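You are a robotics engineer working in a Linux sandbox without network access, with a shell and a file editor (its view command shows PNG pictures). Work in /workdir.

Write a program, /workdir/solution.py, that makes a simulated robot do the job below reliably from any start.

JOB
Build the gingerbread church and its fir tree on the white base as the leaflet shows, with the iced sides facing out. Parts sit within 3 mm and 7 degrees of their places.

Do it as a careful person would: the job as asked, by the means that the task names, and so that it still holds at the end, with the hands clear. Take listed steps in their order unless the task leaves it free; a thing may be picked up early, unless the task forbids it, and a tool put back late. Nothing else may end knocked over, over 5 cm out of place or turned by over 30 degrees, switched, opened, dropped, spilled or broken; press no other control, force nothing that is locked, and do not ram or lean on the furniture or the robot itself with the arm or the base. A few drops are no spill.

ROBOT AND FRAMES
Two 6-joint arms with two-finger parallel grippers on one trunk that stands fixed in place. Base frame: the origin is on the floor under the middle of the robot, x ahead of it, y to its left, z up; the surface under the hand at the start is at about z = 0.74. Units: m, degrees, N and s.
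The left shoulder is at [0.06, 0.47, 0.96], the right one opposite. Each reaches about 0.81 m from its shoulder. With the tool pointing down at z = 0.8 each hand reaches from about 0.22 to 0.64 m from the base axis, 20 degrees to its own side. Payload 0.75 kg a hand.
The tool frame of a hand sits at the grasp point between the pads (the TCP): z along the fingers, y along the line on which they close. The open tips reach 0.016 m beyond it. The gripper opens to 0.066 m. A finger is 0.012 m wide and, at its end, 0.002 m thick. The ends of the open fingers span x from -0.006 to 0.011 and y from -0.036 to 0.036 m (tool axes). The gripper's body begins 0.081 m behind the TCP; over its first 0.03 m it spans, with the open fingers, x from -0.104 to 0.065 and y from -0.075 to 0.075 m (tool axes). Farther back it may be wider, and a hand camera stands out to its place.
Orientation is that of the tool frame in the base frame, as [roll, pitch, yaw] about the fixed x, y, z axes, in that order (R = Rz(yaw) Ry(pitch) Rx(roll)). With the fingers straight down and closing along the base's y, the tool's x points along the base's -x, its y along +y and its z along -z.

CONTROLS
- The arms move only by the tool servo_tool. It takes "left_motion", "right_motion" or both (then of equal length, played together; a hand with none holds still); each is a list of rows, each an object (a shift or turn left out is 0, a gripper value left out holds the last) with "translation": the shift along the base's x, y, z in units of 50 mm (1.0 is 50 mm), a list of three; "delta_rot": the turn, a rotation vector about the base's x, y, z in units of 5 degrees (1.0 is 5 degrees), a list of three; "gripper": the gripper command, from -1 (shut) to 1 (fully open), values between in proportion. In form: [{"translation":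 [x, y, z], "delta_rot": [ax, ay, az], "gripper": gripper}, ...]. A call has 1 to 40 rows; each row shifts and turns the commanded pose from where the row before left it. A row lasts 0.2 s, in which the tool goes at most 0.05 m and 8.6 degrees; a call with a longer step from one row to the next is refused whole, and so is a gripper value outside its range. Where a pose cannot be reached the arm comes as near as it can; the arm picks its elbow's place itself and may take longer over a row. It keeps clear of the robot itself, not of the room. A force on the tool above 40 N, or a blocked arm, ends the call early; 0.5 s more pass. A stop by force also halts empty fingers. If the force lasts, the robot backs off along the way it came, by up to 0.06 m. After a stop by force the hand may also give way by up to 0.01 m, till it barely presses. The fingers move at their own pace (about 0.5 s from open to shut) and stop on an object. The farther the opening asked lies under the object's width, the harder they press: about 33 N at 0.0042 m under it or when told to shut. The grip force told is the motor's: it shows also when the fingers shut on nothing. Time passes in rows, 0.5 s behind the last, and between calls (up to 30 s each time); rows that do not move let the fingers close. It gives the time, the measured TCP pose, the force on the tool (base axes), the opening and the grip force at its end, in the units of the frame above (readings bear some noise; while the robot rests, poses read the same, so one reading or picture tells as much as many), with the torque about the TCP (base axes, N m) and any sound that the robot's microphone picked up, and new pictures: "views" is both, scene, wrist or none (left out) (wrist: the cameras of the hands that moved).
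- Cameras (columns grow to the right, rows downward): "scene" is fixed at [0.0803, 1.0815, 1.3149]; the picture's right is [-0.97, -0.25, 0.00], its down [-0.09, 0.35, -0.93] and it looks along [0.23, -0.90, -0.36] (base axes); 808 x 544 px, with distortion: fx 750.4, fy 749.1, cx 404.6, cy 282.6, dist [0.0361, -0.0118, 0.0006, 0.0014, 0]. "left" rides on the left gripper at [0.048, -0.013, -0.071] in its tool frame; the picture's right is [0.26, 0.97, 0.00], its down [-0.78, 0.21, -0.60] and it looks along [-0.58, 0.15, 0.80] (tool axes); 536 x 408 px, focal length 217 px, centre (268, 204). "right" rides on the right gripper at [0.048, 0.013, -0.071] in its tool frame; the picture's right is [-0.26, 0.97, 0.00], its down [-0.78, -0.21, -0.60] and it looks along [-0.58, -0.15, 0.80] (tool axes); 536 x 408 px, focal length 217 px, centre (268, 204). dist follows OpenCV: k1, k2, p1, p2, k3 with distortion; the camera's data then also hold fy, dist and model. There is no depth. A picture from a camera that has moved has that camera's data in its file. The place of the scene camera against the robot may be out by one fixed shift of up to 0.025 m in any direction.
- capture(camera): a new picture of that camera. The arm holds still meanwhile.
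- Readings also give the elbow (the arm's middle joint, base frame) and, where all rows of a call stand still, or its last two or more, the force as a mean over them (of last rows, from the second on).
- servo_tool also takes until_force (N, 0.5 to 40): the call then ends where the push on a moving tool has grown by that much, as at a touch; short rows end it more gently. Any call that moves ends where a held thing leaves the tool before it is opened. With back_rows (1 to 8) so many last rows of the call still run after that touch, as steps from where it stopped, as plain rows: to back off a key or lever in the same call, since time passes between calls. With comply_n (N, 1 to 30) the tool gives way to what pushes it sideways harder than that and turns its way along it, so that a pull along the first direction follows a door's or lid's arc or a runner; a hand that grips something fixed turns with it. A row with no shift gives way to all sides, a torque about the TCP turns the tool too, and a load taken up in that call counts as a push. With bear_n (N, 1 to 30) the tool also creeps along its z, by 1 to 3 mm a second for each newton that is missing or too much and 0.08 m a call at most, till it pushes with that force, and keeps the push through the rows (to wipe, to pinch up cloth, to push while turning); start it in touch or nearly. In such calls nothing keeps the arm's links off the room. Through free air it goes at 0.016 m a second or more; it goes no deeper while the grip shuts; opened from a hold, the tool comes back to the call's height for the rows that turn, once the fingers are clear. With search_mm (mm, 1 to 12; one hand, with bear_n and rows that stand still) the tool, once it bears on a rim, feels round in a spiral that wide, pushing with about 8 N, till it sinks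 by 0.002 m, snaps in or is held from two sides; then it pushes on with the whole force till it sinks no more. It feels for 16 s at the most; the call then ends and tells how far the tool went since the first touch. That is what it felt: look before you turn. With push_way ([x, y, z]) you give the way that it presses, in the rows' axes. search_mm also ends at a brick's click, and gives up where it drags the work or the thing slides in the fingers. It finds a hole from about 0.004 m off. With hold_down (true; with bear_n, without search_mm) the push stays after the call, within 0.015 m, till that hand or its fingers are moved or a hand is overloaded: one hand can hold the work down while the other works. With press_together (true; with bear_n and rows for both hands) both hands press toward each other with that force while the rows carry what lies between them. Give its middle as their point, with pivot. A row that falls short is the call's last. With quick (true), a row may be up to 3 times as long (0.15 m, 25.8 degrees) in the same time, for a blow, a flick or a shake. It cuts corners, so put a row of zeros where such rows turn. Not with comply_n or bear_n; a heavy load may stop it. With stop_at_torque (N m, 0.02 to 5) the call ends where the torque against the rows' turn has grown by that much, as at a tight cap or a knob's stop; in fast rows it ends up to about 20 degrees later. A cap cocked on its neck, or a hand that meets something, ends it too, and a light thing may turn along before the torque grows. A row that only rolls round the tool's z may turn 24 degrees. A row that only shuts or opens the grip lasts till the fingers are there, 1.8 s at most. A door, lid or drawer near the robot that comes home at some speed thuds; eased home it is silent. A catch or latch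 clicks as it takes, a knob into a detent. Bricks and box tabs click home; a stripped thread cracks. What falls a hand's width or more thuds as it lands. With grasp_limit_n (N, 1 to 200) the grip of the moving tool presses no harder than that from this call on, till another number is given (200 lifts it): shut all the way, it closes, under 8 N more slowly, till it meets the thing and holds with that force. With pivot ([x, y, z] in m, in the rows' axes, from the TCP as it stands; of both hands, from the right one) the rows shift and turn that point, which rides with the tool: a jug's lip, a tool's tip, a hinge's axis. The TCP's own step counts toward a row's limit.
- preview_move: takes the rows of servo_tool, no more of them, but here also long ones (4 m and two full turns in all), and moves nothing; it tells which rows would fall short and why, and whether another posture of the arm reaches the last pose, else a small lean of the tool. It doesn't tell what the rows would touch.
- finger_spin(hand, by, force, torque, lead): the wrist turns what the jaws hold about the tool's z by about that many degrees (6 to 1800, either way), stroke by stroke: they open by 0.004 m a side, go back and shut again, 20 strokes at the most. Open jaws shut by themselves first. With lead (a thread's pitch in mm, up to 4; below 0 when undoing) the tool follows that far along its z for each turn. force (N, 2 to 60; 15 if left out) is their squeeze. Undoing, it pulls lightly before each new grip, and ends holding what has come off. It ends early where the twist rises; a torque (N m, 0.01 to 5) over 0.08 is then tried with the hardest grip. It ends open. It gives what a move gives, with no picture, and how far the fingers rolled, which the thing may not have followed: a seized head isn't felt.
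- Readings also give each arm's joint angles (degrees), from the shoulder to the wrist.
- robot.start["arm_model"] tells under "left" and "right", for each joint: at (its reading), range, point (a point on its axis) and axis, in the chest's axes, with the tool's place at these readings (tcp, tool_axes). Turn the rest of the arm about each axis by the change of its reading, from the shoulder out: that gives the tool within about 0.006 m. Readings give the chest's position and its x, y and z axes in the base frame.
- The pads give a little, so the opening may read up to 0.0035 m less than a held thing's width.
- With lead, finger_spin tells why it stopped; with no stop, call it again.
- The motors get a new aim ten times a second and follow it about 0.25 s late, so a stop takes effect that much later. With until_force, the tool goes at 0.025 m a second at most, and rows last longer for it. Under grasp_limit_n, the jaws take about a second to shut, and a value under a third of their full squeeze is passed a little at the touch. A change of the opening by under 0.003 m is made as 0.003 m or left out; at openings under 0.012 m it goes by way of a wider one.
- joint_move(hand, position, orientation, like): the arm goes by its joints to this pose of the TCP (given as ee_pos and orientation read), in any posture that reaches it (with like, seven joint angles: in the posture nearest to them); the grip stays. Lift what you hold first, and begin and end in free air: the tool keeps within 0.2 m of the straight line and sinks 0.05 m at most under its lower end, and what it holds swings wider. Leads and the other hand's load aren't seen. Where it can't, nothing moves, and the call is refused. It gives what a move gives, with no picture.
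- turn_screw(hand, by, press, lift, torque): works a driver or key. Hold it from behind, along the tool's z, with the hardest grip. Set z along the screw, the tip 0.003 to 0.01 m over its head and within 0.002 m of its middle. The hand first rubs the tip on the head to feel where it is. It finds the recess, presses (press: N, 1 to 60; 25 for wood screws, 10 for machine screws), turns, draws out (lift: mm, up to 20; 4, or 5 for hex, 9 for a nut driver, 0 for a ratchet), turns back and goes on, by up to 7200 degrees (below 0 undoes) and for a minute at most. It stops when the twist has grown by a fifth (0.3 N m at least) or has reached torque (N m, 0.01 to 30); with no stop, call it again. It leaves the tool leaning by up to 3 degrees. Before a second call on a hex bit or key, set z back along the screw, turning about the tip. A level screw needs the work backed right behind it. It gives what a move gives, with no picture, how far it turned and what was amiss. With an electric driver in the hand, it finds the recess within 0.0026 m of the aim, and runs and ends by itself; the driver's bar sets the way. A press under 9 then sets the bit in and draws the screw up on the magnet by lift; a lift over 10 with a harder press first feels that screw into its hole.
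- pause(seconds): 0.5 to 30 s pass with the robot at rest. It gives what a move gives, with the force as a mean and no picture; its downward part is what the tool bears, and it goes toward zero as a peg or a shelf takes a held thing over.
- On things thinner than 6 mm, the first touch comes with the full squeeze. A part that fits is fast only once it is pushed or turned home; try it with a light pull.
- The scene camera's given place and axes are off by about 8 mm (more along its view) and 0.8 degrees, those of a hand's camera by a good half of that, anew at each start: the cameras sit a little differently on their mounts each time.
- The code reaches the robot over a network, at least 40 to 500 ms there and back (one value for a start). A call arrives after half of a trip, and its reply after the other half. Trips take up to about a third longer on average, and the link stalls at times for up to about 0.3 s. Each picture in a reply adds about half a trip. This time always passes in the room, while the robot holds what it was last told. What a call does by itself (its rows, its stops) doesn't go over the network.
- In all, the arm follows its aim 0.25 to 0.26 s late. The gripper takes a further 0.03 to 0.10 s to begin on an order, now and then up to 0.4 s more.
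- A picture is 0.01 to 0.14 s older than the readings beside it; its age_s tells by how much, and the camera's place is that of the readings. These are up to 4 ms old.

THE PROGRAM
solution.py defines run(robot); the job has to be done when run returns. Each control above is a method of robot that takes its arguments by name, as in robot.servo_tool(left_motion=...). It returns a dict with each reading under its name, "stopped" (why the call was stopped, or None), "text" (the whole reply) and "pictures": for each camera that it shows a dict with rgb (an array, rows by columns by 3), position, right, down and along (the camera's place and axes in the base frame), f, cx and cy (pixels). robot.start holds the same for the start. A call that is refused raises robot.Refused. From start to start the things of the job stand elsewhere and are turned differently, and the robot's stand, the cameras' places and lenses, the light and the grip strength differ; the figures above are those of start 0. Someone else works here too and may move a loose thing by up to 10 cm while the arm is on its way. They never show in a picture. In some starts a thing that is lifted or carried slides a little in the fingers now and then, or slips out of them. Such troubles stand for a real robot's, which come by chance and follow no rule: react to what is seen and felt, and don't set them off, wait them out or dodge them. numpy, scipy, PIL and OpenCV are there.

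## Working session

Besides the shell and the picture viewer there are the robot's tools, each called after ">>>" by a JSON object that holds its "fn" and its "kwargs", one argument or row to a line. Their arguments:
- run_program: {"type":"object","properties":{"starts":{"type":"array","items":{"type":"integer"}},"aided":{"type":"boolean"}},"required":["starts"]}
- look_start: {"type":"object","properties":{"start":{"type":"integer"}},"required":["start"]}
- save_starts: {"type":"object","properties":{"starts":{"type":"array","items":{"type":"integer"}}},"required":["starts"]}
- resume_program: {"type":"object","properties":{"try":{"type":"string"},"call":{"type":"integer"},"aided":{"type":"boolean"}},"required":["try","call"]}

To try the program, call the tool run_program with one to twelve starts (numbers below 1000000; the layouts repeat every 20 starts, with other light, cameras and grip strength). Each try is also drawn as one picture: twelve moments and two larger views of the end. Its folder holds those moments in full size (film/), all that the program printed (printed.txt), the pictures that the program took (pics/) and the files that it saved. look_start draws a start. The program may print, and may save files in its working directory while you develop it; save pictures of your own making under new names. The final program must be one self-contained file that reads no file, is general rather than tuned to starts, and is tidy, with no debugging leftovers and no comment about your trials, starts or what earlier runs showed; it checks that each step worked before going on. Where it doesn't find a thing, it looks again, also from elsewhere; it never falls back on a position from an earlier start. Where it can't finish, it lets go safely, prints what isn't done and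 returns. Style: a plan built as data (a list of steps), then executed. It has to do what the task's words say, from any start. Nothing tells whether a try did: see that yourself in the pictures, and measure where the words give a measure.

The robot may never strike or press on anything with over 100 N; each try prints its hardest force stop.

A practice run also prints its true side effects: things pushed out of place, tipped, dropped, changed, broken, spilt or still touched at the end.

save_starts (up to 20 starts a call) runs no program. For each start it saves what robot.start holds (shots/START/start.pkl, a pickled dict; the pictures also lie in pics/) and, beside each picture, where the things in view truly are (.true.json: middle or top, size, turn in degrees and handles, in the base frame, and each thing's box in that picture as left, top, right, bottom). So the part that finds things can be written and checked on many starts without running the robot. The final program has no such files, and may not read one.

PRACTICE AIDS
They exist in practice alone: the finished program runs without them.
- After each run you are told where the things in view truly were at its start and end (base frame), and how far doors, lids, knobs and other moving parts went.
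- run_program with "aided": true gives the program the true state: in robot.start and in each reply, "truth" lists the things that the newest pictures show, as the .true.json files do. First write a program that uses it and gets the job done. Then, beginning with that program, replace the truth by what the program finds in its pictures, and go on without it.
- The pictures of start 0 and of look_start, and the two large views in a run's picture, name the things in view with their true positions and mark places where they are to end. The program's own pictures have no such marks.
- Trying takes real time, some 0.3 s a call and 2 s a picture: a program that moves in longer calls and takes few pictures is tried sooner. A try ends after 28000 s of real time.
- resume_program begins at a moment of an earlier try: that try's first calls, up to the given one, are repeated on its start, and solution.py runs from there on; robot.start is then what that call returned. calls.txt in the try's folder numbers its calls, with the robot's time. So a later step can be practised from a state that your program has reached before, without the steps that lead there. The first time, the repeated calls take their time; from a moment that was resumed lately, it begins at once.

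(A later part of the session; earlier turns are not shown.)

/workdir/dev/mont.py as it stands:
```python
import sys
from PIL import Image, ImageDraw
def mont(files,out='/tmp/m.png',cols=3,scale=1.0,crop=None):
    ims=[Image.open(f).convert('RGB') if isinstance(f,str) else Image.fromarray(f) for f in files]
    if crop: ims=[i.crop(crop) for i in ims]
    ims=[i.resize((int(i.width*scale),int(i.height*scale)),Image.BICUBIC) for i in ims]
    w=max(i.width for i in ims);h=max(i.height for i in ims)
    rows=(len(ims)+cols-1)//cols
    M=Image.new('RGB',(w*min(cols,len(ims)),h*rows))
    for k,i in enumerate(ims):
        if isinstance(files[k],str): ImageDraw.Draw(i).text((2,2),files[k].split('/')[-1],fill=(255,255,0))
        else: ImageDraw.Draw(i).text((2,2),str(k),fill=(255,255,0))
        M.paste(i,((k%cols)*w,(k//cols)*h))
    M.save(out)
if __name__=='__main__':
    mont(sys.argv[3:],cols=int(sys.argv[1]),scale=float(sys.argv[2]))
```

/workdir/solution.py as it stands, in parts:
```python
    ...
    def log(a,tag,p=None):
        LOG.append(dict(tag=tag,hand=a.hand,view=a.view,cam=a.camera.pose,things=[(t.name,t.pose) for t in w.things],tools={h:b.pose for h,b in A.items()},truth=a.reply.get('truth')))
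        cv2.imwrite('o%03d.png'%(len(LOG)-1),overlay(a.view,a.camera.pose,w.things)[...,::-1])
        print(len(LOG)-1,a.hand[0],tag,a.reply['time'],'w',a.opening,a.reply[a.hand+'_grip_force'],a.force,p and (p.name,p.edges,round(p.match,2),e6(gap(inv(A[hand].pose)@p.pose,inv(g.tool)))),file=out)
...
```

```bash
cd /workdir && cat runs/007_start0/out.txt runs/007_start16/out.txt | sed "s/00000000[0-9]*//; s/99999999[0-9]*//; s/[(),']//g"; cat > dev/t11.py <<'E'
from common import *
ims=[]
for s in (0,16):
    L=pickle.load(open(f'/workdir/runs/007_start{s}/log.pkl','rb'))
    ims+=[r['view'].rgb for r in L if r['tag']=='side']
mont(ims,cols=4,scale=1.6,crop=(128,0,408,190))
E
cd dev; python3 t11.py
```

```text
0 l start 0.0 w 66.0 0.1 [ 0.5 -0.3  0.6] None
1 r start 0.0 w 66.0 0.2 [ 0.  -0.4 -0.2] None
2 r above 11.3 w 25.9 0.1 [-8.1 -3.5  1. ] long wall 978 0.48 [-2.24 -4.40 34.75 | 1.01 -0.28 0.26]
3 r at 15.8 w 25.9 0.1 [-3.76 -1.95  1.61] long wall 1139 0.39 [-1.51 0.53 0.02 | 0.23 -0.07 0.17]
4 r shut 17.6 w 6.7 32.7 [-3.09 -1.39  2.67] long wall 963 0.38 [-1.83 0.57 0.65 | -1.42 -0.26 -0.01]
5 r lift 19.4 w 6.5 33.1 [ 0.3 -0.3 -6.4] long wall 950 0.52 [-1.89 0.43 0.71 | -0.80 -0.52 -0.12]
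6 r show 22.6 w 6.5 33.2 [-11.2 -14.6  -7.3] long wall 716 0.45 [-1.87 0.38 0.90 | -0.70 -0.68 -0.17]
7 l side 28.8 w 66.0 0.1 [-5.2  6.3  1.1] long wall 1414 0.88 [-1.66 0.67 0.61 | -0.32 -0.30 -0.29]
8 l side 34.1 w 66.0 0.1 [-12.6   7.    1.3] long wall 948 0.78 [-1.73 0.66 0.61 | -0.03 -0.15 -0.23]
9 r back 42.1 w 6.5 33.0 [ 9.9  4.1 -3.6] long wall 823 0.44 [-1.50 0.20 0.74 | -0.24 -0.32 -0.34]
10 r z20 [0.25 0.33 20.59 | 0.24 -0.12 0.16] 43.7 w 6.5 32.6 [2.  1.4 3. ] long wall 793 0.42 [-1.48 0.09 0.72 | -0.23 -0.38 -0.33]
11 r z15 [-0.28 -1.37 13.38 | -0.39 0.01 0.23] 44.9 w 6.5 32.5 [ 0.6 -0.8  3.2] long wall 794 0.41 [-1.48 0.09 0.72 | -0.23 -0.42 -0.34]
12 r in [0.45 0.21 5.98 | 0.39 0.34 -0.08] 46.5 w 6.5 32.5 [1.5 0.3 3.6] long wall 806 0.47 [-1.41 -0.24 0.63 | 0.09 -0.69 -0.43]
13 r off 49.3 w 25.4 0.1 [-0.8  0.4 -4.9] long wall 647 0.57 [-1.37 -0.13 42.23 | 3.35 1.44 -0.18]
14 r above 56.7 w 65.5 0.1 [0.5 0.4 3.7] tower lid 1140 0.54 [-4.73 3.78 42.42 | -2.21 0.66 -1.10]
15 r at 60.0 w 65.5 0.0 [ 2.96 -0.05 -5.54] tower lid 1727 0.44 [-0.05 0.06 -0.43 | 0.13 0.10 -0.42]
16 r shut 61.8 w 54.1 32.8 [ 3.65 -0.01 -0.9 ] tower lid 1521 0.22 [-1.75 -0.73 0.08 | 0.36 -0.45 -0.12]
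17 r lift 63.5 w 54.1 32.8 [ 6.4  0.1 -6.7] tower lid 1500 0.3 [-0.77 -1.14 -0.20 | 0.31 0.14 -0.21]
18 r show 67.1 w 54.1 32.7 [ 0.3  0.7 -4.9] tower lid 1447 0.33 [-0.66 -1.26 -0.16 | 0.15 0.37 -0.39]
19 l side 73.9 w 66.0 0.1 [-5.5  4.   4. ] tower lid 364 0.07 [-0.66 -1.27 -0.15 | 0.15 0.37 -0.39]
20 l side 80.3 w 65.8 0.0 [-2.4 10.9  3.6] tower lid 0 0.0 [-0.66 -1.27 -0.15 | 0.15 0.37 -0.39]
21 r back 90.0 w 54.1 32.9 [-5.2  1.6  3.9] tower lid 1466 0.37 [-0.61 -1.38 -0.24 | 0.44 0.42 -0.21]
22 r z20 [-0.12 0.07 20.27 | -0.32 -0.12 0.27] 91.8 w 54.1 32.5 [-4.1 -1.2  3.4] tower lid 1473 0.3 [-0.61 -1.38 -0.28 | 0.48 0.39 -0.17]
23 r z15 [-2.32 -0.09 15.13 | -0.02 0.66 -0.22] 93.0 w 54.1 32.8 [ 1.5 -0.5  4.1] tower lid 1473 0.31 [-0.62 -1.39 -0.30 | 0.51 0.37 -0.16]
24 r in [2.51 0.39 4.95 | -0.11 -0.10 0.30] 94.8 w 54.1 32.9 [-4.9  1.   3.7] tower lid 1513 0.3 [-0.61 -1.39 -0.35 | 0.57 0.40 -0.13]
25 r off 97.8 w 66.0 0.0 [ 6.5  1.1 -7.1] tower lid 1137 0.61 [-4.49 -1.58 41.47 | 0.36 0.66 -0.42]
26 r above 105.4 w 25.9 0.0 [-8.7 -4.   1.1] gable wall 756 0.36 [-5.52 -6.30 31.16 | 1.84 -1.23 0.82]
27 r at 109.2 w 25.9 0.1 [-6.43 -2.82  0.67] gable wall 1193 0.3 [1.52 -0.85 -0.72 | 0.15 0.12 0.05]
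28 r shut 111.0 w 6.7 32.7 [-4.63 -2.19  1.08] gable wall 714 0.61 [1.40 -1.22 0.62 | 0.80 0.36 0.05]
29 r lift 112.8 w 6.7 33.1 [ 0.9  1.1 -6.4] gable wall 723 0.62 [1.45 -1.38 1.09 | 0.83 0.52 0.10]
30 r show 116.2 w 6.7 32.6 [-10.  -14.5  -7.6] gable wall 656 0.57 [1.25 -1.31 1.35 | 0.75 0.41 -0.11]
31 l side 122.0 w 66.0 0.1 [-4.5  7.6 -0.1] gable wall 1086 0.88 [1.40 -1.15 0.49 | 0.96 0.36 -0.26]
32 l side 127.3 w 66.0 0.1 [-12.3   7.2   0.6] gable wall 808 0.76 [1.42 -1.03 0.43 | 0.47 0.29 -0.09]
33 r back 135.4 w 6.5 33.1 [14.7  6.8 -2.7] gable wall 757 0.58 [1.44 -0.85 0.71 | 0.42 0.24 -0.14]
34 r z20 [-0.78 -0.47 19.41 | 0.18 -0.26 0.67] 136.7 w 6.5 32.9 [12.9  6.5 -2.6] gable wall 756 0.6 [1.44 -0.80 0.77 | 0.39 0.23 -0.18]
35 r z15 [-1.26 0.91 17.81 | 0.25 0.39 -0.23] 137.8 w 6.5 33.5 [-1.4 -0.8  2. ] gable wall 783 0.65 [1.50 -0.80 0.81 | 0.39 0.26 -0.17]
36 r in [0.29 0.23 3.69 | 0.27 -0.15 0.11] 139.8 w 6.5 33.1 [0.1 0.1 3.5] gable wall 755 0.62 [1.44 -0.68 0.88 | 0.32 0.24 -0.29]
37 r off 142.2 w 25.4 0.1 [ 0.5  0.9 -5.4] gable wall 788 0.8 [1.27 -1.52 39.25 | 0.15 -0.66 0.17]
38 r above 145.7 w 43.4 0.0 [ 5.4  7.1 -3.7] roof 3000 0.72 [-0.80 2.17 45.93 | -1.19 -0.52 -0.74]
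39 r at 149.8 w 43.4 0.1 [-2.35 -2.54 -2.43] roof 4215 0.35 [-0.64 1.78 -0.25 | -0.19 -0.11 0.03]
40 r shut 151.6 w 18.0 33.0 [ 0.01  0.15 -0.71] roof 3787 0.29 [-0.27 0.99 0.26 | -2.25 -0.58 -0.01]
41 r lift 153.4 w 18.0 33.0 [-0.4 -0.3 -7.7] roof 3813 0.36 [-0.30 0.42 0.77 | -2.22 -1.09 -0.06]
42 r show 156.0 w 18.0 32.9 [ -8.6 -12.5  -5.4] roof 3231 0.36 [-0.28 0.35 0.91 | -2.09 -1.05 0.05]
43 l side 163.1 w 66.0 0.1 [-0.4  0.5  2.1] roof 82 0.0 [-0.28 0.35 0.91 | -2.09 -1.05 0.05]
44 l side 167.8 w 66.0 0.1 [-4.1  6.7  3.7] roof 0 0.0 [-0.28 0.35 0.91 | -2.09 -1.05 0.05]
45 r back 175.3 w 18.0 33.5 [ 6.6  7.9 -5.8] roof 3801 0.36 [-0.37 -0.04 1.43 | -1.84 -0.88 0.31]
46 r z20 [1.70 -0.67 19.78 | 0.44 -0.26 0.32] 176.7 w 18.0 33.2 [-4.2 -5.6  2. ] roof 3808 0.36 [-0.38 -0.05 1.47 | -1.79 -0.90 0.32]
47 r z15 [-2.95 -0.34 15.16 | -0.14 0.29 -0.24] 178.1 w 18.0 32.9 [-4.6 -6.2  0.7] roof 3811 0.35 [-0.38 -0.06 1.49 | -1.77 -0.91 0.32]
48 r in [-0.04 2.18 5.93 | -0.07 -0.80 -0.12] 179.9 w 18.0 33.2 [0.7 1.7 3.4] roof 3797 0.37 [-0.45 -0.35 2.03 | -1.53 -0.24 0.69]
49 r off 182.7 w 43.9 0.0 [ 0.4  0.7 -5.3] roof 3047 0.67 [-1.96 -0.94 46.44 | 0.25 -1.17 -0.04]
50 r above 185.4 w 27.7 0.0 [ 6.3  4.9 -5.2] peppermint stick 415 0.22 [3.45 1.41 46.03 | 0.36 1.29 -0.08]
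51 r at 189.5 w 27.7 0.1 [-0.52 -0.71 -6.37] peppermint stick 633 0.18 [0.92 1.06 1.14 | -0.19 0.16 -0.10]
52 r shut 191.2 w 6.5 33.3 [-1.48 -1.18 -1.35] peppermint stick 456 0.01 [1.06 1.84 2.15 | -0.48 -0.15 0.18]
53 r lift 192.9 w 6.2 32.8 [-1.4 -0.7 -7.7] peppermint stick 478 0.0 [1.06 1.84 2.15 | -0.48 -0.15 0.18]
54 r show 196.3 w 6.2 32.7 [-2.7 -2.5  0.9] peppermint stick 536 0.43 [1.08 1.13 2.31 | -0.73 -0.10 0.09]
55 l side 203.6 w 66.0 0.1 [-2.9  8.4  2.7] peppermint stick 846 0.01 [1.11 1.13 2.27 | -0.72 -0.11 0.09]
56 l side 217.6 w 66.0 0.0 [-6.8  3.8  3.8] peppermint stick 173 0.01 [1.11 1.13 2.25 | -0.72 -0.12 0.09]
57 r back 227.4 w 6.2 33.3 [ 6.2  5.5 -3.6] peppermint stick 486 0.26 [1.01 1.02 2.10 | -0.78 -0.58 0.13]
58 r z20 [0.79 0.51 16.14 | -0.46 -0.04 0.10] 229.2 w 6.2 33.3 [2.5 1.3 3.9] peppermint stick 465 0.18 [1.01 1.02 2.09 | -0.78 -0.58 0.13]
59 r z15 [-0.64 -0.22 14.49 | 0.13 -0.44 0.17] 230.4 w 6.2 32.9 [2.  1.8 4.5] peppermint stick 464 0.18 [1.01 1.02 2.09 | -0.78 -0.58 0.13]
60 r in [0.53 0.19 4.66 | -0.07 -0.04 0.26] 232.2 w 6.2 32.8 [0.9 1.7 4.1] peppermint stick 459 0.11 [1.04 1.00 2.08 | -0.77 -0.59 0.13]
61 r off 235.2 w 28.2 0.1 [ 0.9 -0.9 -7.1] peppermint stick 400 0.28 [-0.33 0.56 45.79 | -1.03 0.28 0.20]
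0 l start 0.0 w 66.0 0.0 [-0.9  1.3 -0.3] None
1 r start 0.0 w 66.0 0.0 [-0.1 -1.3  0.5] None
2 l above 11.8 w 26.0 0.1 [-8.6  5.5  0.2] wide tower wall 815 0.35 [-1.54 5.97 24.33 | -0.89 -0.79 -0.10]
3 l at 16.0 w 26.0 0.0 [-7.27  4.56 -1.1 ] wide tower wall 1010 0.29 [1.50 -3.32 0.88 | 0.29 0.05 0.14]
4 l shut 17.9 w 6.5 32.9 [ 0.29 -0.17  1.03] wide tower wall 608 0.32 [2.58 -2.69 1.07 | 1.72 0.63 0.38]
5 l lift 19.8 w 6.5 33.3 [ 1.3 -0.5 -6.9] wide tower wall 622 0.32 [2.46 -2.37 1.24 | 1.33 0.51 0.52]
6 l show 22.5 w 6.5 33.4 [ 1.4 -0.5 -0.8] wide tower wall 537 0.34 [2.49 -2.29 1.45 | 1.27 0.57 0.79]
7 r side 29.5 w 66.0 0.0 [-2.9 -7.7  3.4] wide tower wall 1271 0.7 [2.48 -2.15 1.40 | 0.40 0.95 0.34]
8 r side 40.5 w 66.0 0.1 [-5.9 -6.   3.8] wide tower wall 1256 0.51 [2.65 -2.32 1.74 | 0.97 -0.01 -0.67]
9 l back 49.7 w 6.5 33.2 [ 3.  -1.6 -4.1] wide tower wall 644 0.09 [2.65 -2.32 1.74 | 0.97 -0.01 -0.67]
10 l z20 [4.66 4.23 26.56 | 0.92 0.29 -0.37] 51.4 w 6.5 33.4 [0.2 0.5 3.1] wide tower wall 633 0.27 [2.55 -1.93 1.71 | 0.94 0.29 -0.39]
11 l z15 [0.34 -0.22 13.31 | 0.13 -0.24 -0.20] 52.9 w 6.5 33.1 [ 3.3 -2.1  1.7] wide tower wall 613 0.27 [2.63 -1.90 1.83 | 0.89 0.40 -0.18]
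12 l in [-0.10 0.21 5.16 | 0.43 0.69 -0.92] 54.5 w 6.5 33.2 [-0.1  0.   2.7] wide tower wall 607 0.35 [2.67 -1.63 2.02 | 0.60 0.54 0.71]
13 l off 57.3 w 26.4 0.1 [ 1.7 -1.3 -5. ] wide tower wall 544 0.61 [3.03 -2.82 42.30 | -0.32 -0.35 -0.44]
14 l above 60.7 w 26.4 0.0 [ 0.2 -0.6  4.2] fir tree foot 325 0.12 [3.50 -5.87 53.71 | 1.45 1.56 0.14]
15 l at 65.7 w 26.4 0.1 [ 3.93 -6.01 -5.53] fir tree foot 575 0.3 [0.22 -0.28 -0.38 | 0.27 0.18 -0.14]
16 l shut 67.6 w 7.1 33.6 [ 3.58 -4.59 -1.1 ] fir tree foot 217 0.37 [-0.25 -0.84 -0.09 | -1.05 -0.53 -0.14]
17 l lift 69.5 w 7.1 33.2 [ 0.1 -0.7 -6.8] fir tree foot 233 0.42 [-0.33 -0.89 0.08 | -1.07 -0.87 -0.01]
18 l show 72.8 w 7.1 32.6 [ 2.6 -2.   3.4] fir tree foot 181 0.55 [-0.65 -1.11 0.25 | -0.69 -0.79 -0.20]
19 r side 79.1 w 66.0 0.2 [-4.1 -5.9  3.6] fir tree foot 71 0.0 [-0.85 -1.15 0.22 | -0.71 -0.77 -0.21]
20 r side 86.6 w 66.0 0.0 [-11.3  -7.6   2.1] fir tree foot 176 0.15 [-0.86 -1.15 0.21 | -0.70 -0.77 -0.22]
21 l back 95.0 w 7.1 33.2 [ 5.7 -7.6 -3.3] fir tree foot 236 0.43 [-1.17 -1.39 0.52 | -0.25 -0.78 -0.05]
22 l z20 [-0.78 -0.69 17.69 | -0.33 0.10 0.14] 96.9 w 7.1 32.6 [-0.1  0.4  3.8] fir tree foot 233 0.42 [-1.22 -1.48 0.77 | -0.15 -0.76 0.06]
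23 l z15 [-0.16 -0.94 14.75 | -0.21 0.21 -0.23] 98.1 w 7.1 33.0 [-1.   1.8  2.8] fir tree foot 226 0.41 [-1.26 -1.52 0.95 | -0.08 -0.77 0.17]
24 l in [0.98 1.61 4.44 | 0.09 -0.30 -0.15] 100.0 w 7.1 33.0 [ 0.2 -1.2  3.3] fir tree foot 204 0.42 [-1.34 -1.70 1.20 | 0.04 -0.93 0.51]
25 l off 102.6 w 26.0 0.0 [ 0.2  0.8 -6.3] fir tree foot 387 0.41 [-1.12 -0.06 44.72 | 1.40 -0.33 0.71]
26 l above 105.2 w 26.0 0.1 [-4.6  3.4  1.2] fir tree top 204 0.48 [0.62 -2.79 42.49 | -0.00 0.03 -0.20]
27 l at 109.6 w 26.0 0.0 [ 5.16 -3.27 -5.09] fir tree top 275 0.37 [1.35 -3.79 1.95 | 0.64 0.42 0.23]
28 l shut 111.5 w 5.0 33.5 [ 3.93 -2.24 -1.26] fir tree top 165 0.41 [1.00 -3.67 2.05 | 0.28 -0.09 -0.72]
29 l lift 113.4 w 4.7 32.5 [ 0.6 -0.2 -6.7] fir tree top 209 0.35 [1.28 -3.54 2.07 | 0.06 0.38 -0.64]
30 l show 117.1 w 4.7 32.8 [ 6.8 -9.6 -0.2] fir tree top 137 0.33 [1.08 -3.56 2.05 | 0.24 0.18 -0.68]
31 r side 123.4 w 66.0 0.1 [-3.3 -6.1  0.8] fir tree top 35 0.0 [1.08 -3.56 2.05 | 0.24 0.18 -0.68]
32 r side 127.7 w 66.0 0.0 [-11.2  -5.5   1.6] fir tree top 213 0.0 [1.08 -3.56 2.05 | 0.24 0.18 -0.68]
33 l back 137.2 w 4.7 33.3 [-2.2  1.9  2.4] fir tree top 210 0.34 [1.02 -3.57 2.03 | 0.14 0.01 -0.41]
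34 l z20 [-1.40 -2.21 20.21 | 0.05 0.00 -0.42] 139.2 w 4.7 32.7 [ 1.2 -0.4  3.3] fir tree top 205 0.27 [0.98 -3.57 2.02 | 0.11 -0.08 -0.37]
35 l z15 [-0.64 -0.20 14.32 | -0.05 0.30 -0.04] 140.4 w 4.7 33.3 [-5.   2.8  2. ] fir tree top 209 0.27 [1.06 -3.57 2.02 | 0.08 0.01 -0.35]
36 l in [-0.23 4.79 11.01 | 0.87 -0.22 0.16] 142.3 w 5.0 33.1 [-3.1  3.  35.1] fir tree top 202 0.04 [1.06 -3.56 2.02 | 0.09 0.01 -0.35]
37 l off 144.9 w 26.0 0.0 [-0.3 -0.5 -5.6] fir tree top 204 0.0 [2.12 -5.23 47.16 | 0.25 0.74 -0.14]
38 l above 148.2 w 26.0 0.1 [-4.7  5.6  2.9] spire foot 515 0.33 [-1.32 4.66 30.39 | -0.71 -0.94 0.12]
39 l at 151.6 w 26.0 0.0 [ 1.18 -0.47  3.32] spire foot 759 0.27 [1.29 -0.46 -2.03 | 0.14 0.09 -0.20]
40 l shut 153.5 w 6.8 32.7 [-0.97  1.85  2.81] spire foot 222 0.03 [0.83 -1.63 -2.43 | 0.37 0.04 -0.03]
41 l lift 155.4 w 6.8 33.3 [ 1.1  0.  -6.4] spire foot 212 0.39 [1.01 -1.91 -2.13 | 0.13 0.19 0.00]
42 l show 158.6 w 6.8 33.0 [-3.1  3.1 -0.3] spire foot 132 0.77 [0.99 -2.26 -1.63 | 0.34 0.69 0.77]
43 r side 165.8 w 66.0 0.1 [-1.4 -7.8  2.3] spire foot 897 0.29 [1.59 -1.74 -1.04 | 0.50 0.30 0.20]
44 r side 177.3 w 66.0 0.0 [-7.4 -4.   2.8] spire foot 472 0.0 [1.51 -1.75 -1.03 | 0.52 0.38 0.17]
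45 l back 185.8 w 6.8 32.8 [ 7.9 -7.8 -4.6] spire foot 237 0.39 [1.02 -1.84 -0.69 | 0.55 0.96 0.16]
46 l z20 [-1.18 0.46 19.79 | -0.35 -0.05 -0.08] 187.8 w 6.8 32.9 [ 1.  -0.2  2.6] spire foot 223 0.39 [0.93 -1.91 -0.55 | 0.63 0.97 0.26]
47 l z15 [-1.51 0.34 15.25 | 0.22 0.16 -0.02] 189.1 w 6.8 33.5 [ 1.8 -1.4  3.8] spire foot 229 0.39 [0.88 -1.97 -0.40 | 0.66 0.91 0.40]
48 l in [1.85 -1.88 4.97 | -0.20 -0.58 -0.27] 191.0 w 6.8 32.8 [-0.2  0.2  6.8] spire foot 217 0.38 [0.79 -2.11 -0.23 | 0.63 0.82 0.82]
49 l off 193.8 w 26.0 0.1 [ 1.3  0.4 -5.3] spire foot 494 0.41 [1.32 -0.64 40.76 | 0.18 0.93 0.50]
50 l above 201.8 w 26.0 0.0 [ 0.5 -1.   2.6] spire top 420 0.36 [-2.95 -0.47 43.82 | 0.63 0.20 0.06]
51 l at 205.5 w 26.0 0.1 [ 0.12 -0.38  3.76] spire top 697 0.23 [0.92 0.22 -1.86 | -0.44 0.46 0.35]
52 l shut 207.4 w 7.1 33.2 [-0.48  0.21  3.12] spire top 173 0.62 [0.53 -1.68 -2.11 | 0.53 3.80 1.40]
53 l lift 209.4 w 7.1 32.9 [ 1.1 -0.4 -5.9] spire top 236 0.45 [-0.03 -1.61 -1.94 | 0.81 4.30 1.29]
54 l show 213.2 w 7.1 33.3 [ 5.6 -7.3 -2.1] spire top 146 0.29 [-0.10 -2.06 -1.85 | 0.50 4.42 0.39]
55 r side 220.2 w 66.0 0.0 [ 0.  -7.6  6.5] spire top 579 0.0 [-0.09 -2.06 -1.85 | 0.49 4.42 0.39]
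56 r side 232.1 w 66.0 0.1 [-7.  -6.1  4.9] spire top 1309 0.01 [-0.07 -2.12 -1.85 | 0.49 4.42 0.40]
57 l back 241.1 w 7.1 32.5 [-1.8  0.9  3.2] spire top 232 0.43 [-0.25 -2.77 -1.37 | 1.40 4.69 0.02]
58 l z20 [-1.90 0.56 21.27 | 0.11 -0.33 0.08] 243.1 w 7.1 32.9 [ 1.  -1.   3.3] spire top 237 0.24 [-0.26 -2.76 -1.38 | 1.41 4.69 0.02]
59 l z15 [-1.26 0.95 18.12 | 0.46 0.09 -0.13] 244.5 w 7.1 33.1 [-0.8  1.2 10.3] spire top 241 0.25 [-0.26 -2.76 -1.38 | 1.41 4.69 0.02]
60 l in [3.97 3.99 15.67 | -0.63 -0.38 2.69] 246.7 w 7.4 33.0 [-3.9  3.2 34.7] spire top 228 0.43 [-1.06 -3.55 -0.82 | 3.75 5.28 -2.43]
61 l off 249.6 w 26.4 0.1 [ 1.9 -0.7 -5.4] spire top 484 0.49 [1.82 1.40 38.45 | 0.08 4.43 0.14]
```

View /tmp/m.png

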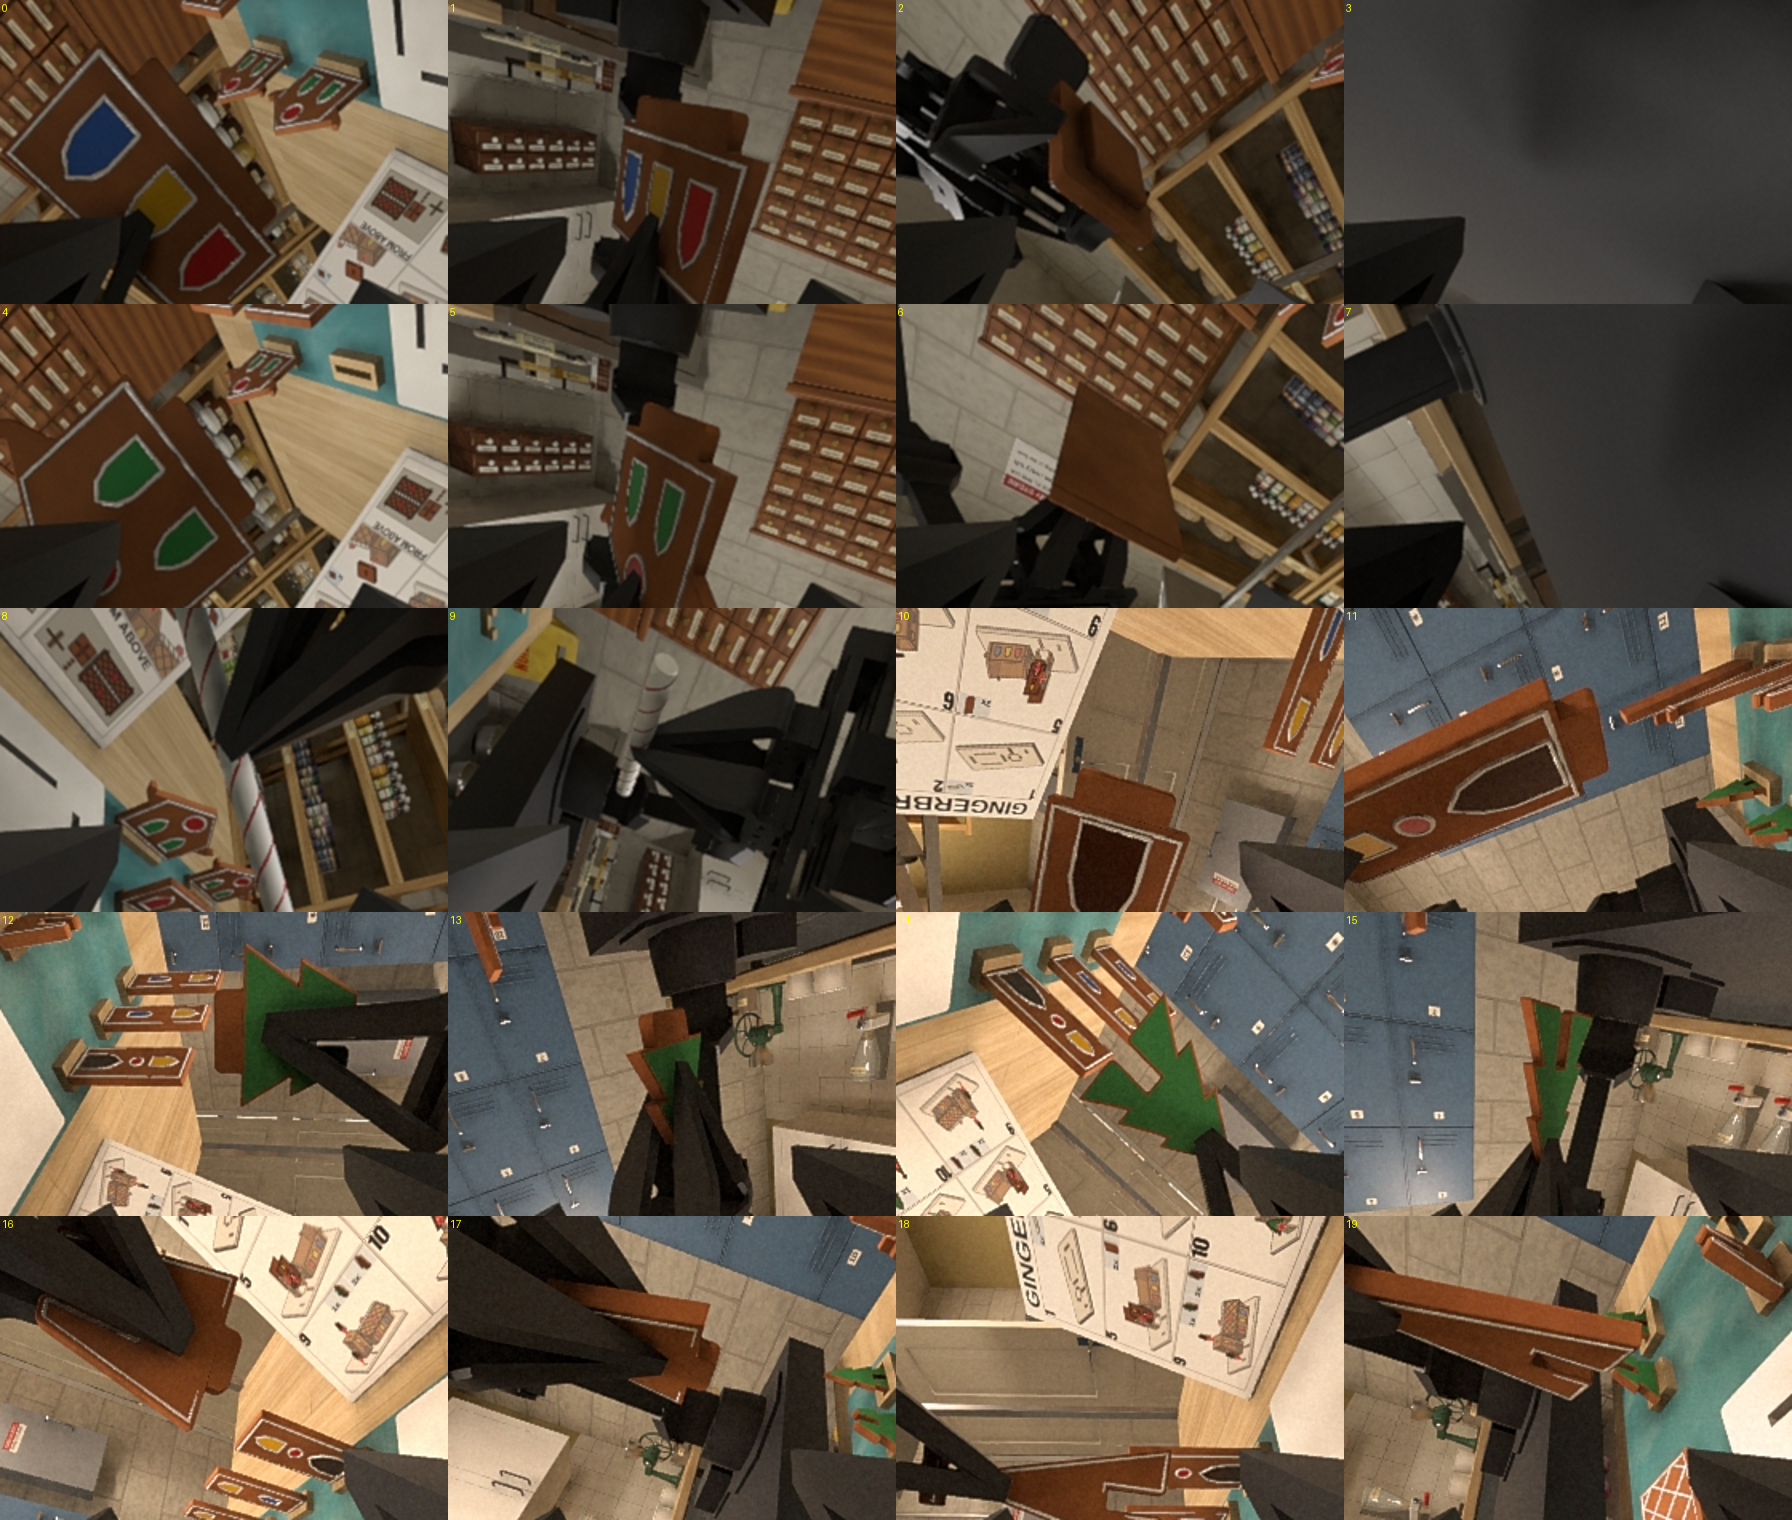

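```bash
cd /workdir; ls; ls src dev runs; wc -l src/* dev/*.py; cat src/a_geom.py src/c_render.py
```

```text
dev
pics
runs
shots
solution.py
src
start0
dev:
P.json
V.pkl
W.pkl
__pycache__
armfit.py
ba.py
boot.py
common.py
fake.py
fing.pkl
fing.py
fing2.py
fing3.pkl
fing3.py
kin.py
mont.py
pmodel.py
r1.py
r2.py
ramp11.pkl
ramp4.pkl
rect.py
show.py
survey.py
t1.py
t10.py
t11.py
t2.py
t3.py
t4.py
t5.py
t6.py
t7.py
t8.py
t9.py

runs:
002_start3
003_start0
004_start4
005_start1
005_start4
006_start11
006_start4
007_start0
007_start16

src:
__pycache__
a_geom.py
c_render.py
d_match.py
e_shapes.py
f_kin.py
g_world.py
h_arm.py
i_plan.py
      0 src/__pycache__
     93 src/a_geom.py
    120 src/c_render.py
     93 src/d_match.py
    191 src/e_shapes.py
    113 src/f_kin.py
    183 src/g_world.py
     98 src/h_arm.py
    161 src/i_plan.py
     27 dev/armfit.py
     40 dev/ba.py
     57 dev/boot.py
     26 dev/common.py
     22 dev/fake.py
     15 dev/fing.py
     56 dev/fing2.py
     62 dev/fing3.py
     78 dev/kin.py
     16 dev/mont.py
     99 dev/pmodel.py
     12 dev/r1.py
     13 dev/r2.py
     23 dev/rect.py
      8 dev/show.py
     51 dev/survey.py
     20 dev/t1.py
     12 dev/t10.py
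      6 dev/t11.py
     15 dev/t2.py
     15 dev/t3.py
      9 dev/t4.py
     19 dev/t5.py
     13 dev/t6.py
     10 dev/t7.py
      4 dev/t8.py
     13 dev/t9.py
   1793 total
from collections import namedtuple
from functools import partial
from itertools import product

import cv2
import numpy as np
from scipy.spatial.distance import cdist
from scipy.spatial.transform import Rotation

cv2.setNumThreads(1)

# ---------------------------------------------------------------- geometry
# Lengths are in millimetres and angles in radians; a pose is a 4 x 4 matrix.

DEG = np.pi / 180
UP = np.array([0.0, 0.0, 1.0])


def about(axis, angle):
    """Rotation matrices about a coordinate axis, for one angle or many."""
    i, j = (axis + 1) % 3, (axis + 2) % 3
    out = np.zeros(np.shape(angle) + (3, 3))
    out[..., axis, axis] = 1
    out[..., i, i] = out[..., j, j] = np.cos(angle)
    out[..., j, i], out[..., i, j] = np.sin(angle), -np.sin(angle)
    return out


rx, ry, rz = (partial(about, axis) for axis in range(3))


def rot(vector):
    return cv2.Rodrigues(np.asarray(vector, float))[0]


def rotvec(matrix):
    return Rotation.from_matrix(matrix).as_rotvec()


def pose(position=(0, 0, 0), rotation=np.eye(3)):
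    out = np.zeros(np.broadcast_shapes(np.shape(position)[:-1], np.shape(rotation)[:-2]) + (4, 4))
    out[..., :3, :3], out[..., :3, 3], out[..., 3, 3] = rotation, position, 1
    return out


def at(x, y, z=0.0, yaw=0.0):
    """An upright pose; the yaw is in degrees."""
    return pose((x, y, z), rz(yaw * DEG))


def inv(frame):
    return pose(-frame[:3, :3].T @ frame[:3, 3], frame[:3, :3].T)


def apply(frame, points):
    turned = np.asarray(points, float) @ np.swapaxes(frame[..., :3, :3], -1, -2)
    return turned + (frame[:3, 3] if frame.ndim == 2 else frame[..., None, :3, 3])


def shifted(frame, by):
    return pose(frame[..., :3, 3] + by, frame[..., :3, :3])


def twist(step):
    """The pose made of a shift and a rotation vector."""
    return pose(step[:3], rot(step[3:]))


def untwist(frame):
    return np.r_[frame[:3, 3], rotvec(frame[:3, :3])]


def gap(a, b):
    """Shift and turn that lead from pose b to pose a, in the outer axes."""
    return np.r_[a[:3, 3] - b[:3, 3], rotvec(a[:3, :3] @ b[:3, :3].T)]


def yaw_of(frame):
    return np.arctan2(frame[1, 0], frame[0, 0])


def norm(vector):
    return float(np.linalg.norm(vector))


def orthonormal(columns):
    u, _, v = np.linalg.svd(np.array(columns, float).T)
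    return u @ v


def spread(shift, turn):
    """Six standard deviations, from millimetres and degrees."""
    return np.r_[np.broadcast_to(shift, 3), np.broadcast_to(turn, 3) * DEG].astype(float)
from a_geom import *  # DEV

# ---------------------------------------------------------------- drawing the model


class Face:
    """A flat patch of one colour; loops that run the other way round are holes."""

    def __init__(self, loops, colour, normal=None):
        self.loops = [np.array(loop, float) for loop in loops]
        first = self.loops[0]
        if normal is None:
            normal = np.cross(first, np.roll(first, -1, 0)).sum(0)
        self.normal = np.array(normal) / norm(normal)
        self.colour = colour


class Mesh:
    """Faces packed into arrays."""

    def __init__(self, faces):
        self.faces = faces
        self.tails = np.vstack([loop for f in faces for loop in f.loops])
        self.heads = np.vstack([np.roll(loop, -1, 0) for f in faces for loop in f.loops])
        self.cuts = np.cumsum([0] + [sum(map(len, f.loops)) for f in faces])
        self.normals = np.array([f.normal for f in faces])
        self.colours = np.array([f.colour for f in faces], float)


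class Lens:
    def __init__(self, f, cx, cy, width, height):
        self.f, self.centre, self.width, self.height = f, np.array([cx, cy]), width, height

    def scaled(self, k):
        cx, cy = (self.centre + 0.5) * k - 0.5
        return Lens(self.f * k, cx, cy, int(self.width * k), int(self.height * k))

    def project(self, points):
        return points[..., :2] / np.maximum(points[..., 2:], 1e-3) * self.f + self.centre

    def rays(self, pixels):
        flat = (np.asarray(pixels, float) - self.centre) / self.f
        return np.concatenate([flat, np.ones_like(flat[..., :1])], -1)


NEAR = 4.0


def clip_near(loop):
    out = []
    for a, b in zip(loop, np.roll(loop, -1, 0)):
        if a[2] >= NEAR:
            out.append(a)
        if (a[2] >= NEAR) != (b[2] >= NEAR):
            out.append(a + (b - a) * (NEAR - a[2]) / (b[2] - a[2]))
    return np.array(out).reshape(-1, 3)


def covered(tails, heads, left, top, width, height):
    """The pixel centres of a window that lie inside the given outline."""
    rows = np.arange(top, top + height)
    edge, row = np.nonzero((tails[:, 1:] <= rows) != (heads[:, 1:] <= rows))
    a, run = tails[edge], heads[edge] - tails[edge]
    x = a[:, 0] + (rows[row] - a[:, 1]) * run[:, 0] / run[:, 1]
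    winding = np.zeros((height, width + 1), np.int8)
    column = np.clip(np.ceil(x) - left, 0, width).astype(int)
    np.add.at(winding, (row, column), np.sign(run[:, 1]).astype(np.int8))
    return np.cumsum(winding, 1, dtype=np.int8)[:, :width] != 0


def render(lens, camera, bodies):
    """Draws (mesh, pose) pairs: face numbers, 1 / depth, each face's colour and its body."""
    face_at = np.zeros((lens.height, lens.width), np.int16)
    nearness = np.zeros(face_at.shape, np.float32)
    colours, owners = [np.zeros(3)], [-1]
    limit = np.array([lens.width, lens.height])
    us = ((np.arange(lens.width) - lens.centre[0]) / lens.f).astype(np.float32)
    vs = ((np.arange(lens.height) - lens.centre[1]) / lens.f).astype(np.float32)[:, None]
    for number, (mesh, place) in enumerate(bodies):
        local = inv(camera) @ place
        tails, normals = apply(local, mesh.tails), mesh.normals @ local[:3, :3].T
        starts = mesh.cuts[:-1]
        offsets = (normals * tails[starts]).sum(1)
        closest = np.minimum.reduceat(tails[:, 2], starts)
        farthest = np.maximum.reduceat(tails[:, 2], starts)
        flat_tails, flat_heads = lens.project(tails), lens.project(apply(local, mesh.heads))
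        shade = 0.55 + 0.45 * np.clip(mesh.normals @ place[2, :3], -0.4, 1)
        for i in np.nonzero((offsets < -1e-3) & (farthest > NEAR))[0]:
            if closest[i] < NEAR:
                loops = [lens.project(clip_near(apply(local, loop))) for loop in mesh.faces[i].loops]
                a, b = np.vstack(loops), np.vstack([np.roll(loop, -1, 0) for loop in loops])
            else:
                a, b = flat_tails[starts[i]:mesh.cuts[i + 1]], flat_heads[starts[i]:mesh.cuts[i + 1]]
            left, top = np.clip(np.ceil(a.min(0)), 0, limit).astype(int)
            right, bottom = np.clip(np.ceil(a.max(0)), 0, limit).astype(int)
            if right <= left or bottom <= top:
                continue
            plane = (normals[i] / offsets[i]).astype(np.float32)
            near = (plane[0] * us[left:right] + plane[2]) + plane[1] * vs[top:bottom]
            window = nearness[top:bottom, left:right]
            shown = covered(a, b, left, top, right - left, bottom - top) & (near > window)
            np.copyto(window, near, where=shown)
            np.copyto(face_at[top:bottom, left:right], len(colours), where=shown)
            colours.append(mesh.colours[i] * shade[i])
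            owners.append(number)
    return face_at, nearness, np.array(colours, np.float32), np.array(owners)


class Drawing:
    """The model as a camera would show it, with each pixel's nearest body and depth."""

    def __init__(self, lens, camera, bodies, fineness=2):
        face_at, nearness, colours, owners = render(lens.scaled(fineness), camera, bodies)
        packed = np.c_[np.clip(colours, 0, 255), np.zeros(len(colours))].astype(np.uint8)
        large = packed.view(np.uint32)[:, 0][face_at].view(np.uint8).reshape(*face_at.shape, 4)
        small = cv2.resize(large, (lens.width, lens.height), interpolation=cv2.INTER_AREA)
        self.rgb = small[..., :3].astype(np.float32)
        middle = (slice(fineness // 2, None, fineness),) * 2
        self.nearness = nearness[middle]
        self.owner = owners[face_at[middle]]wc: src/__pycache__: Is a directory
```

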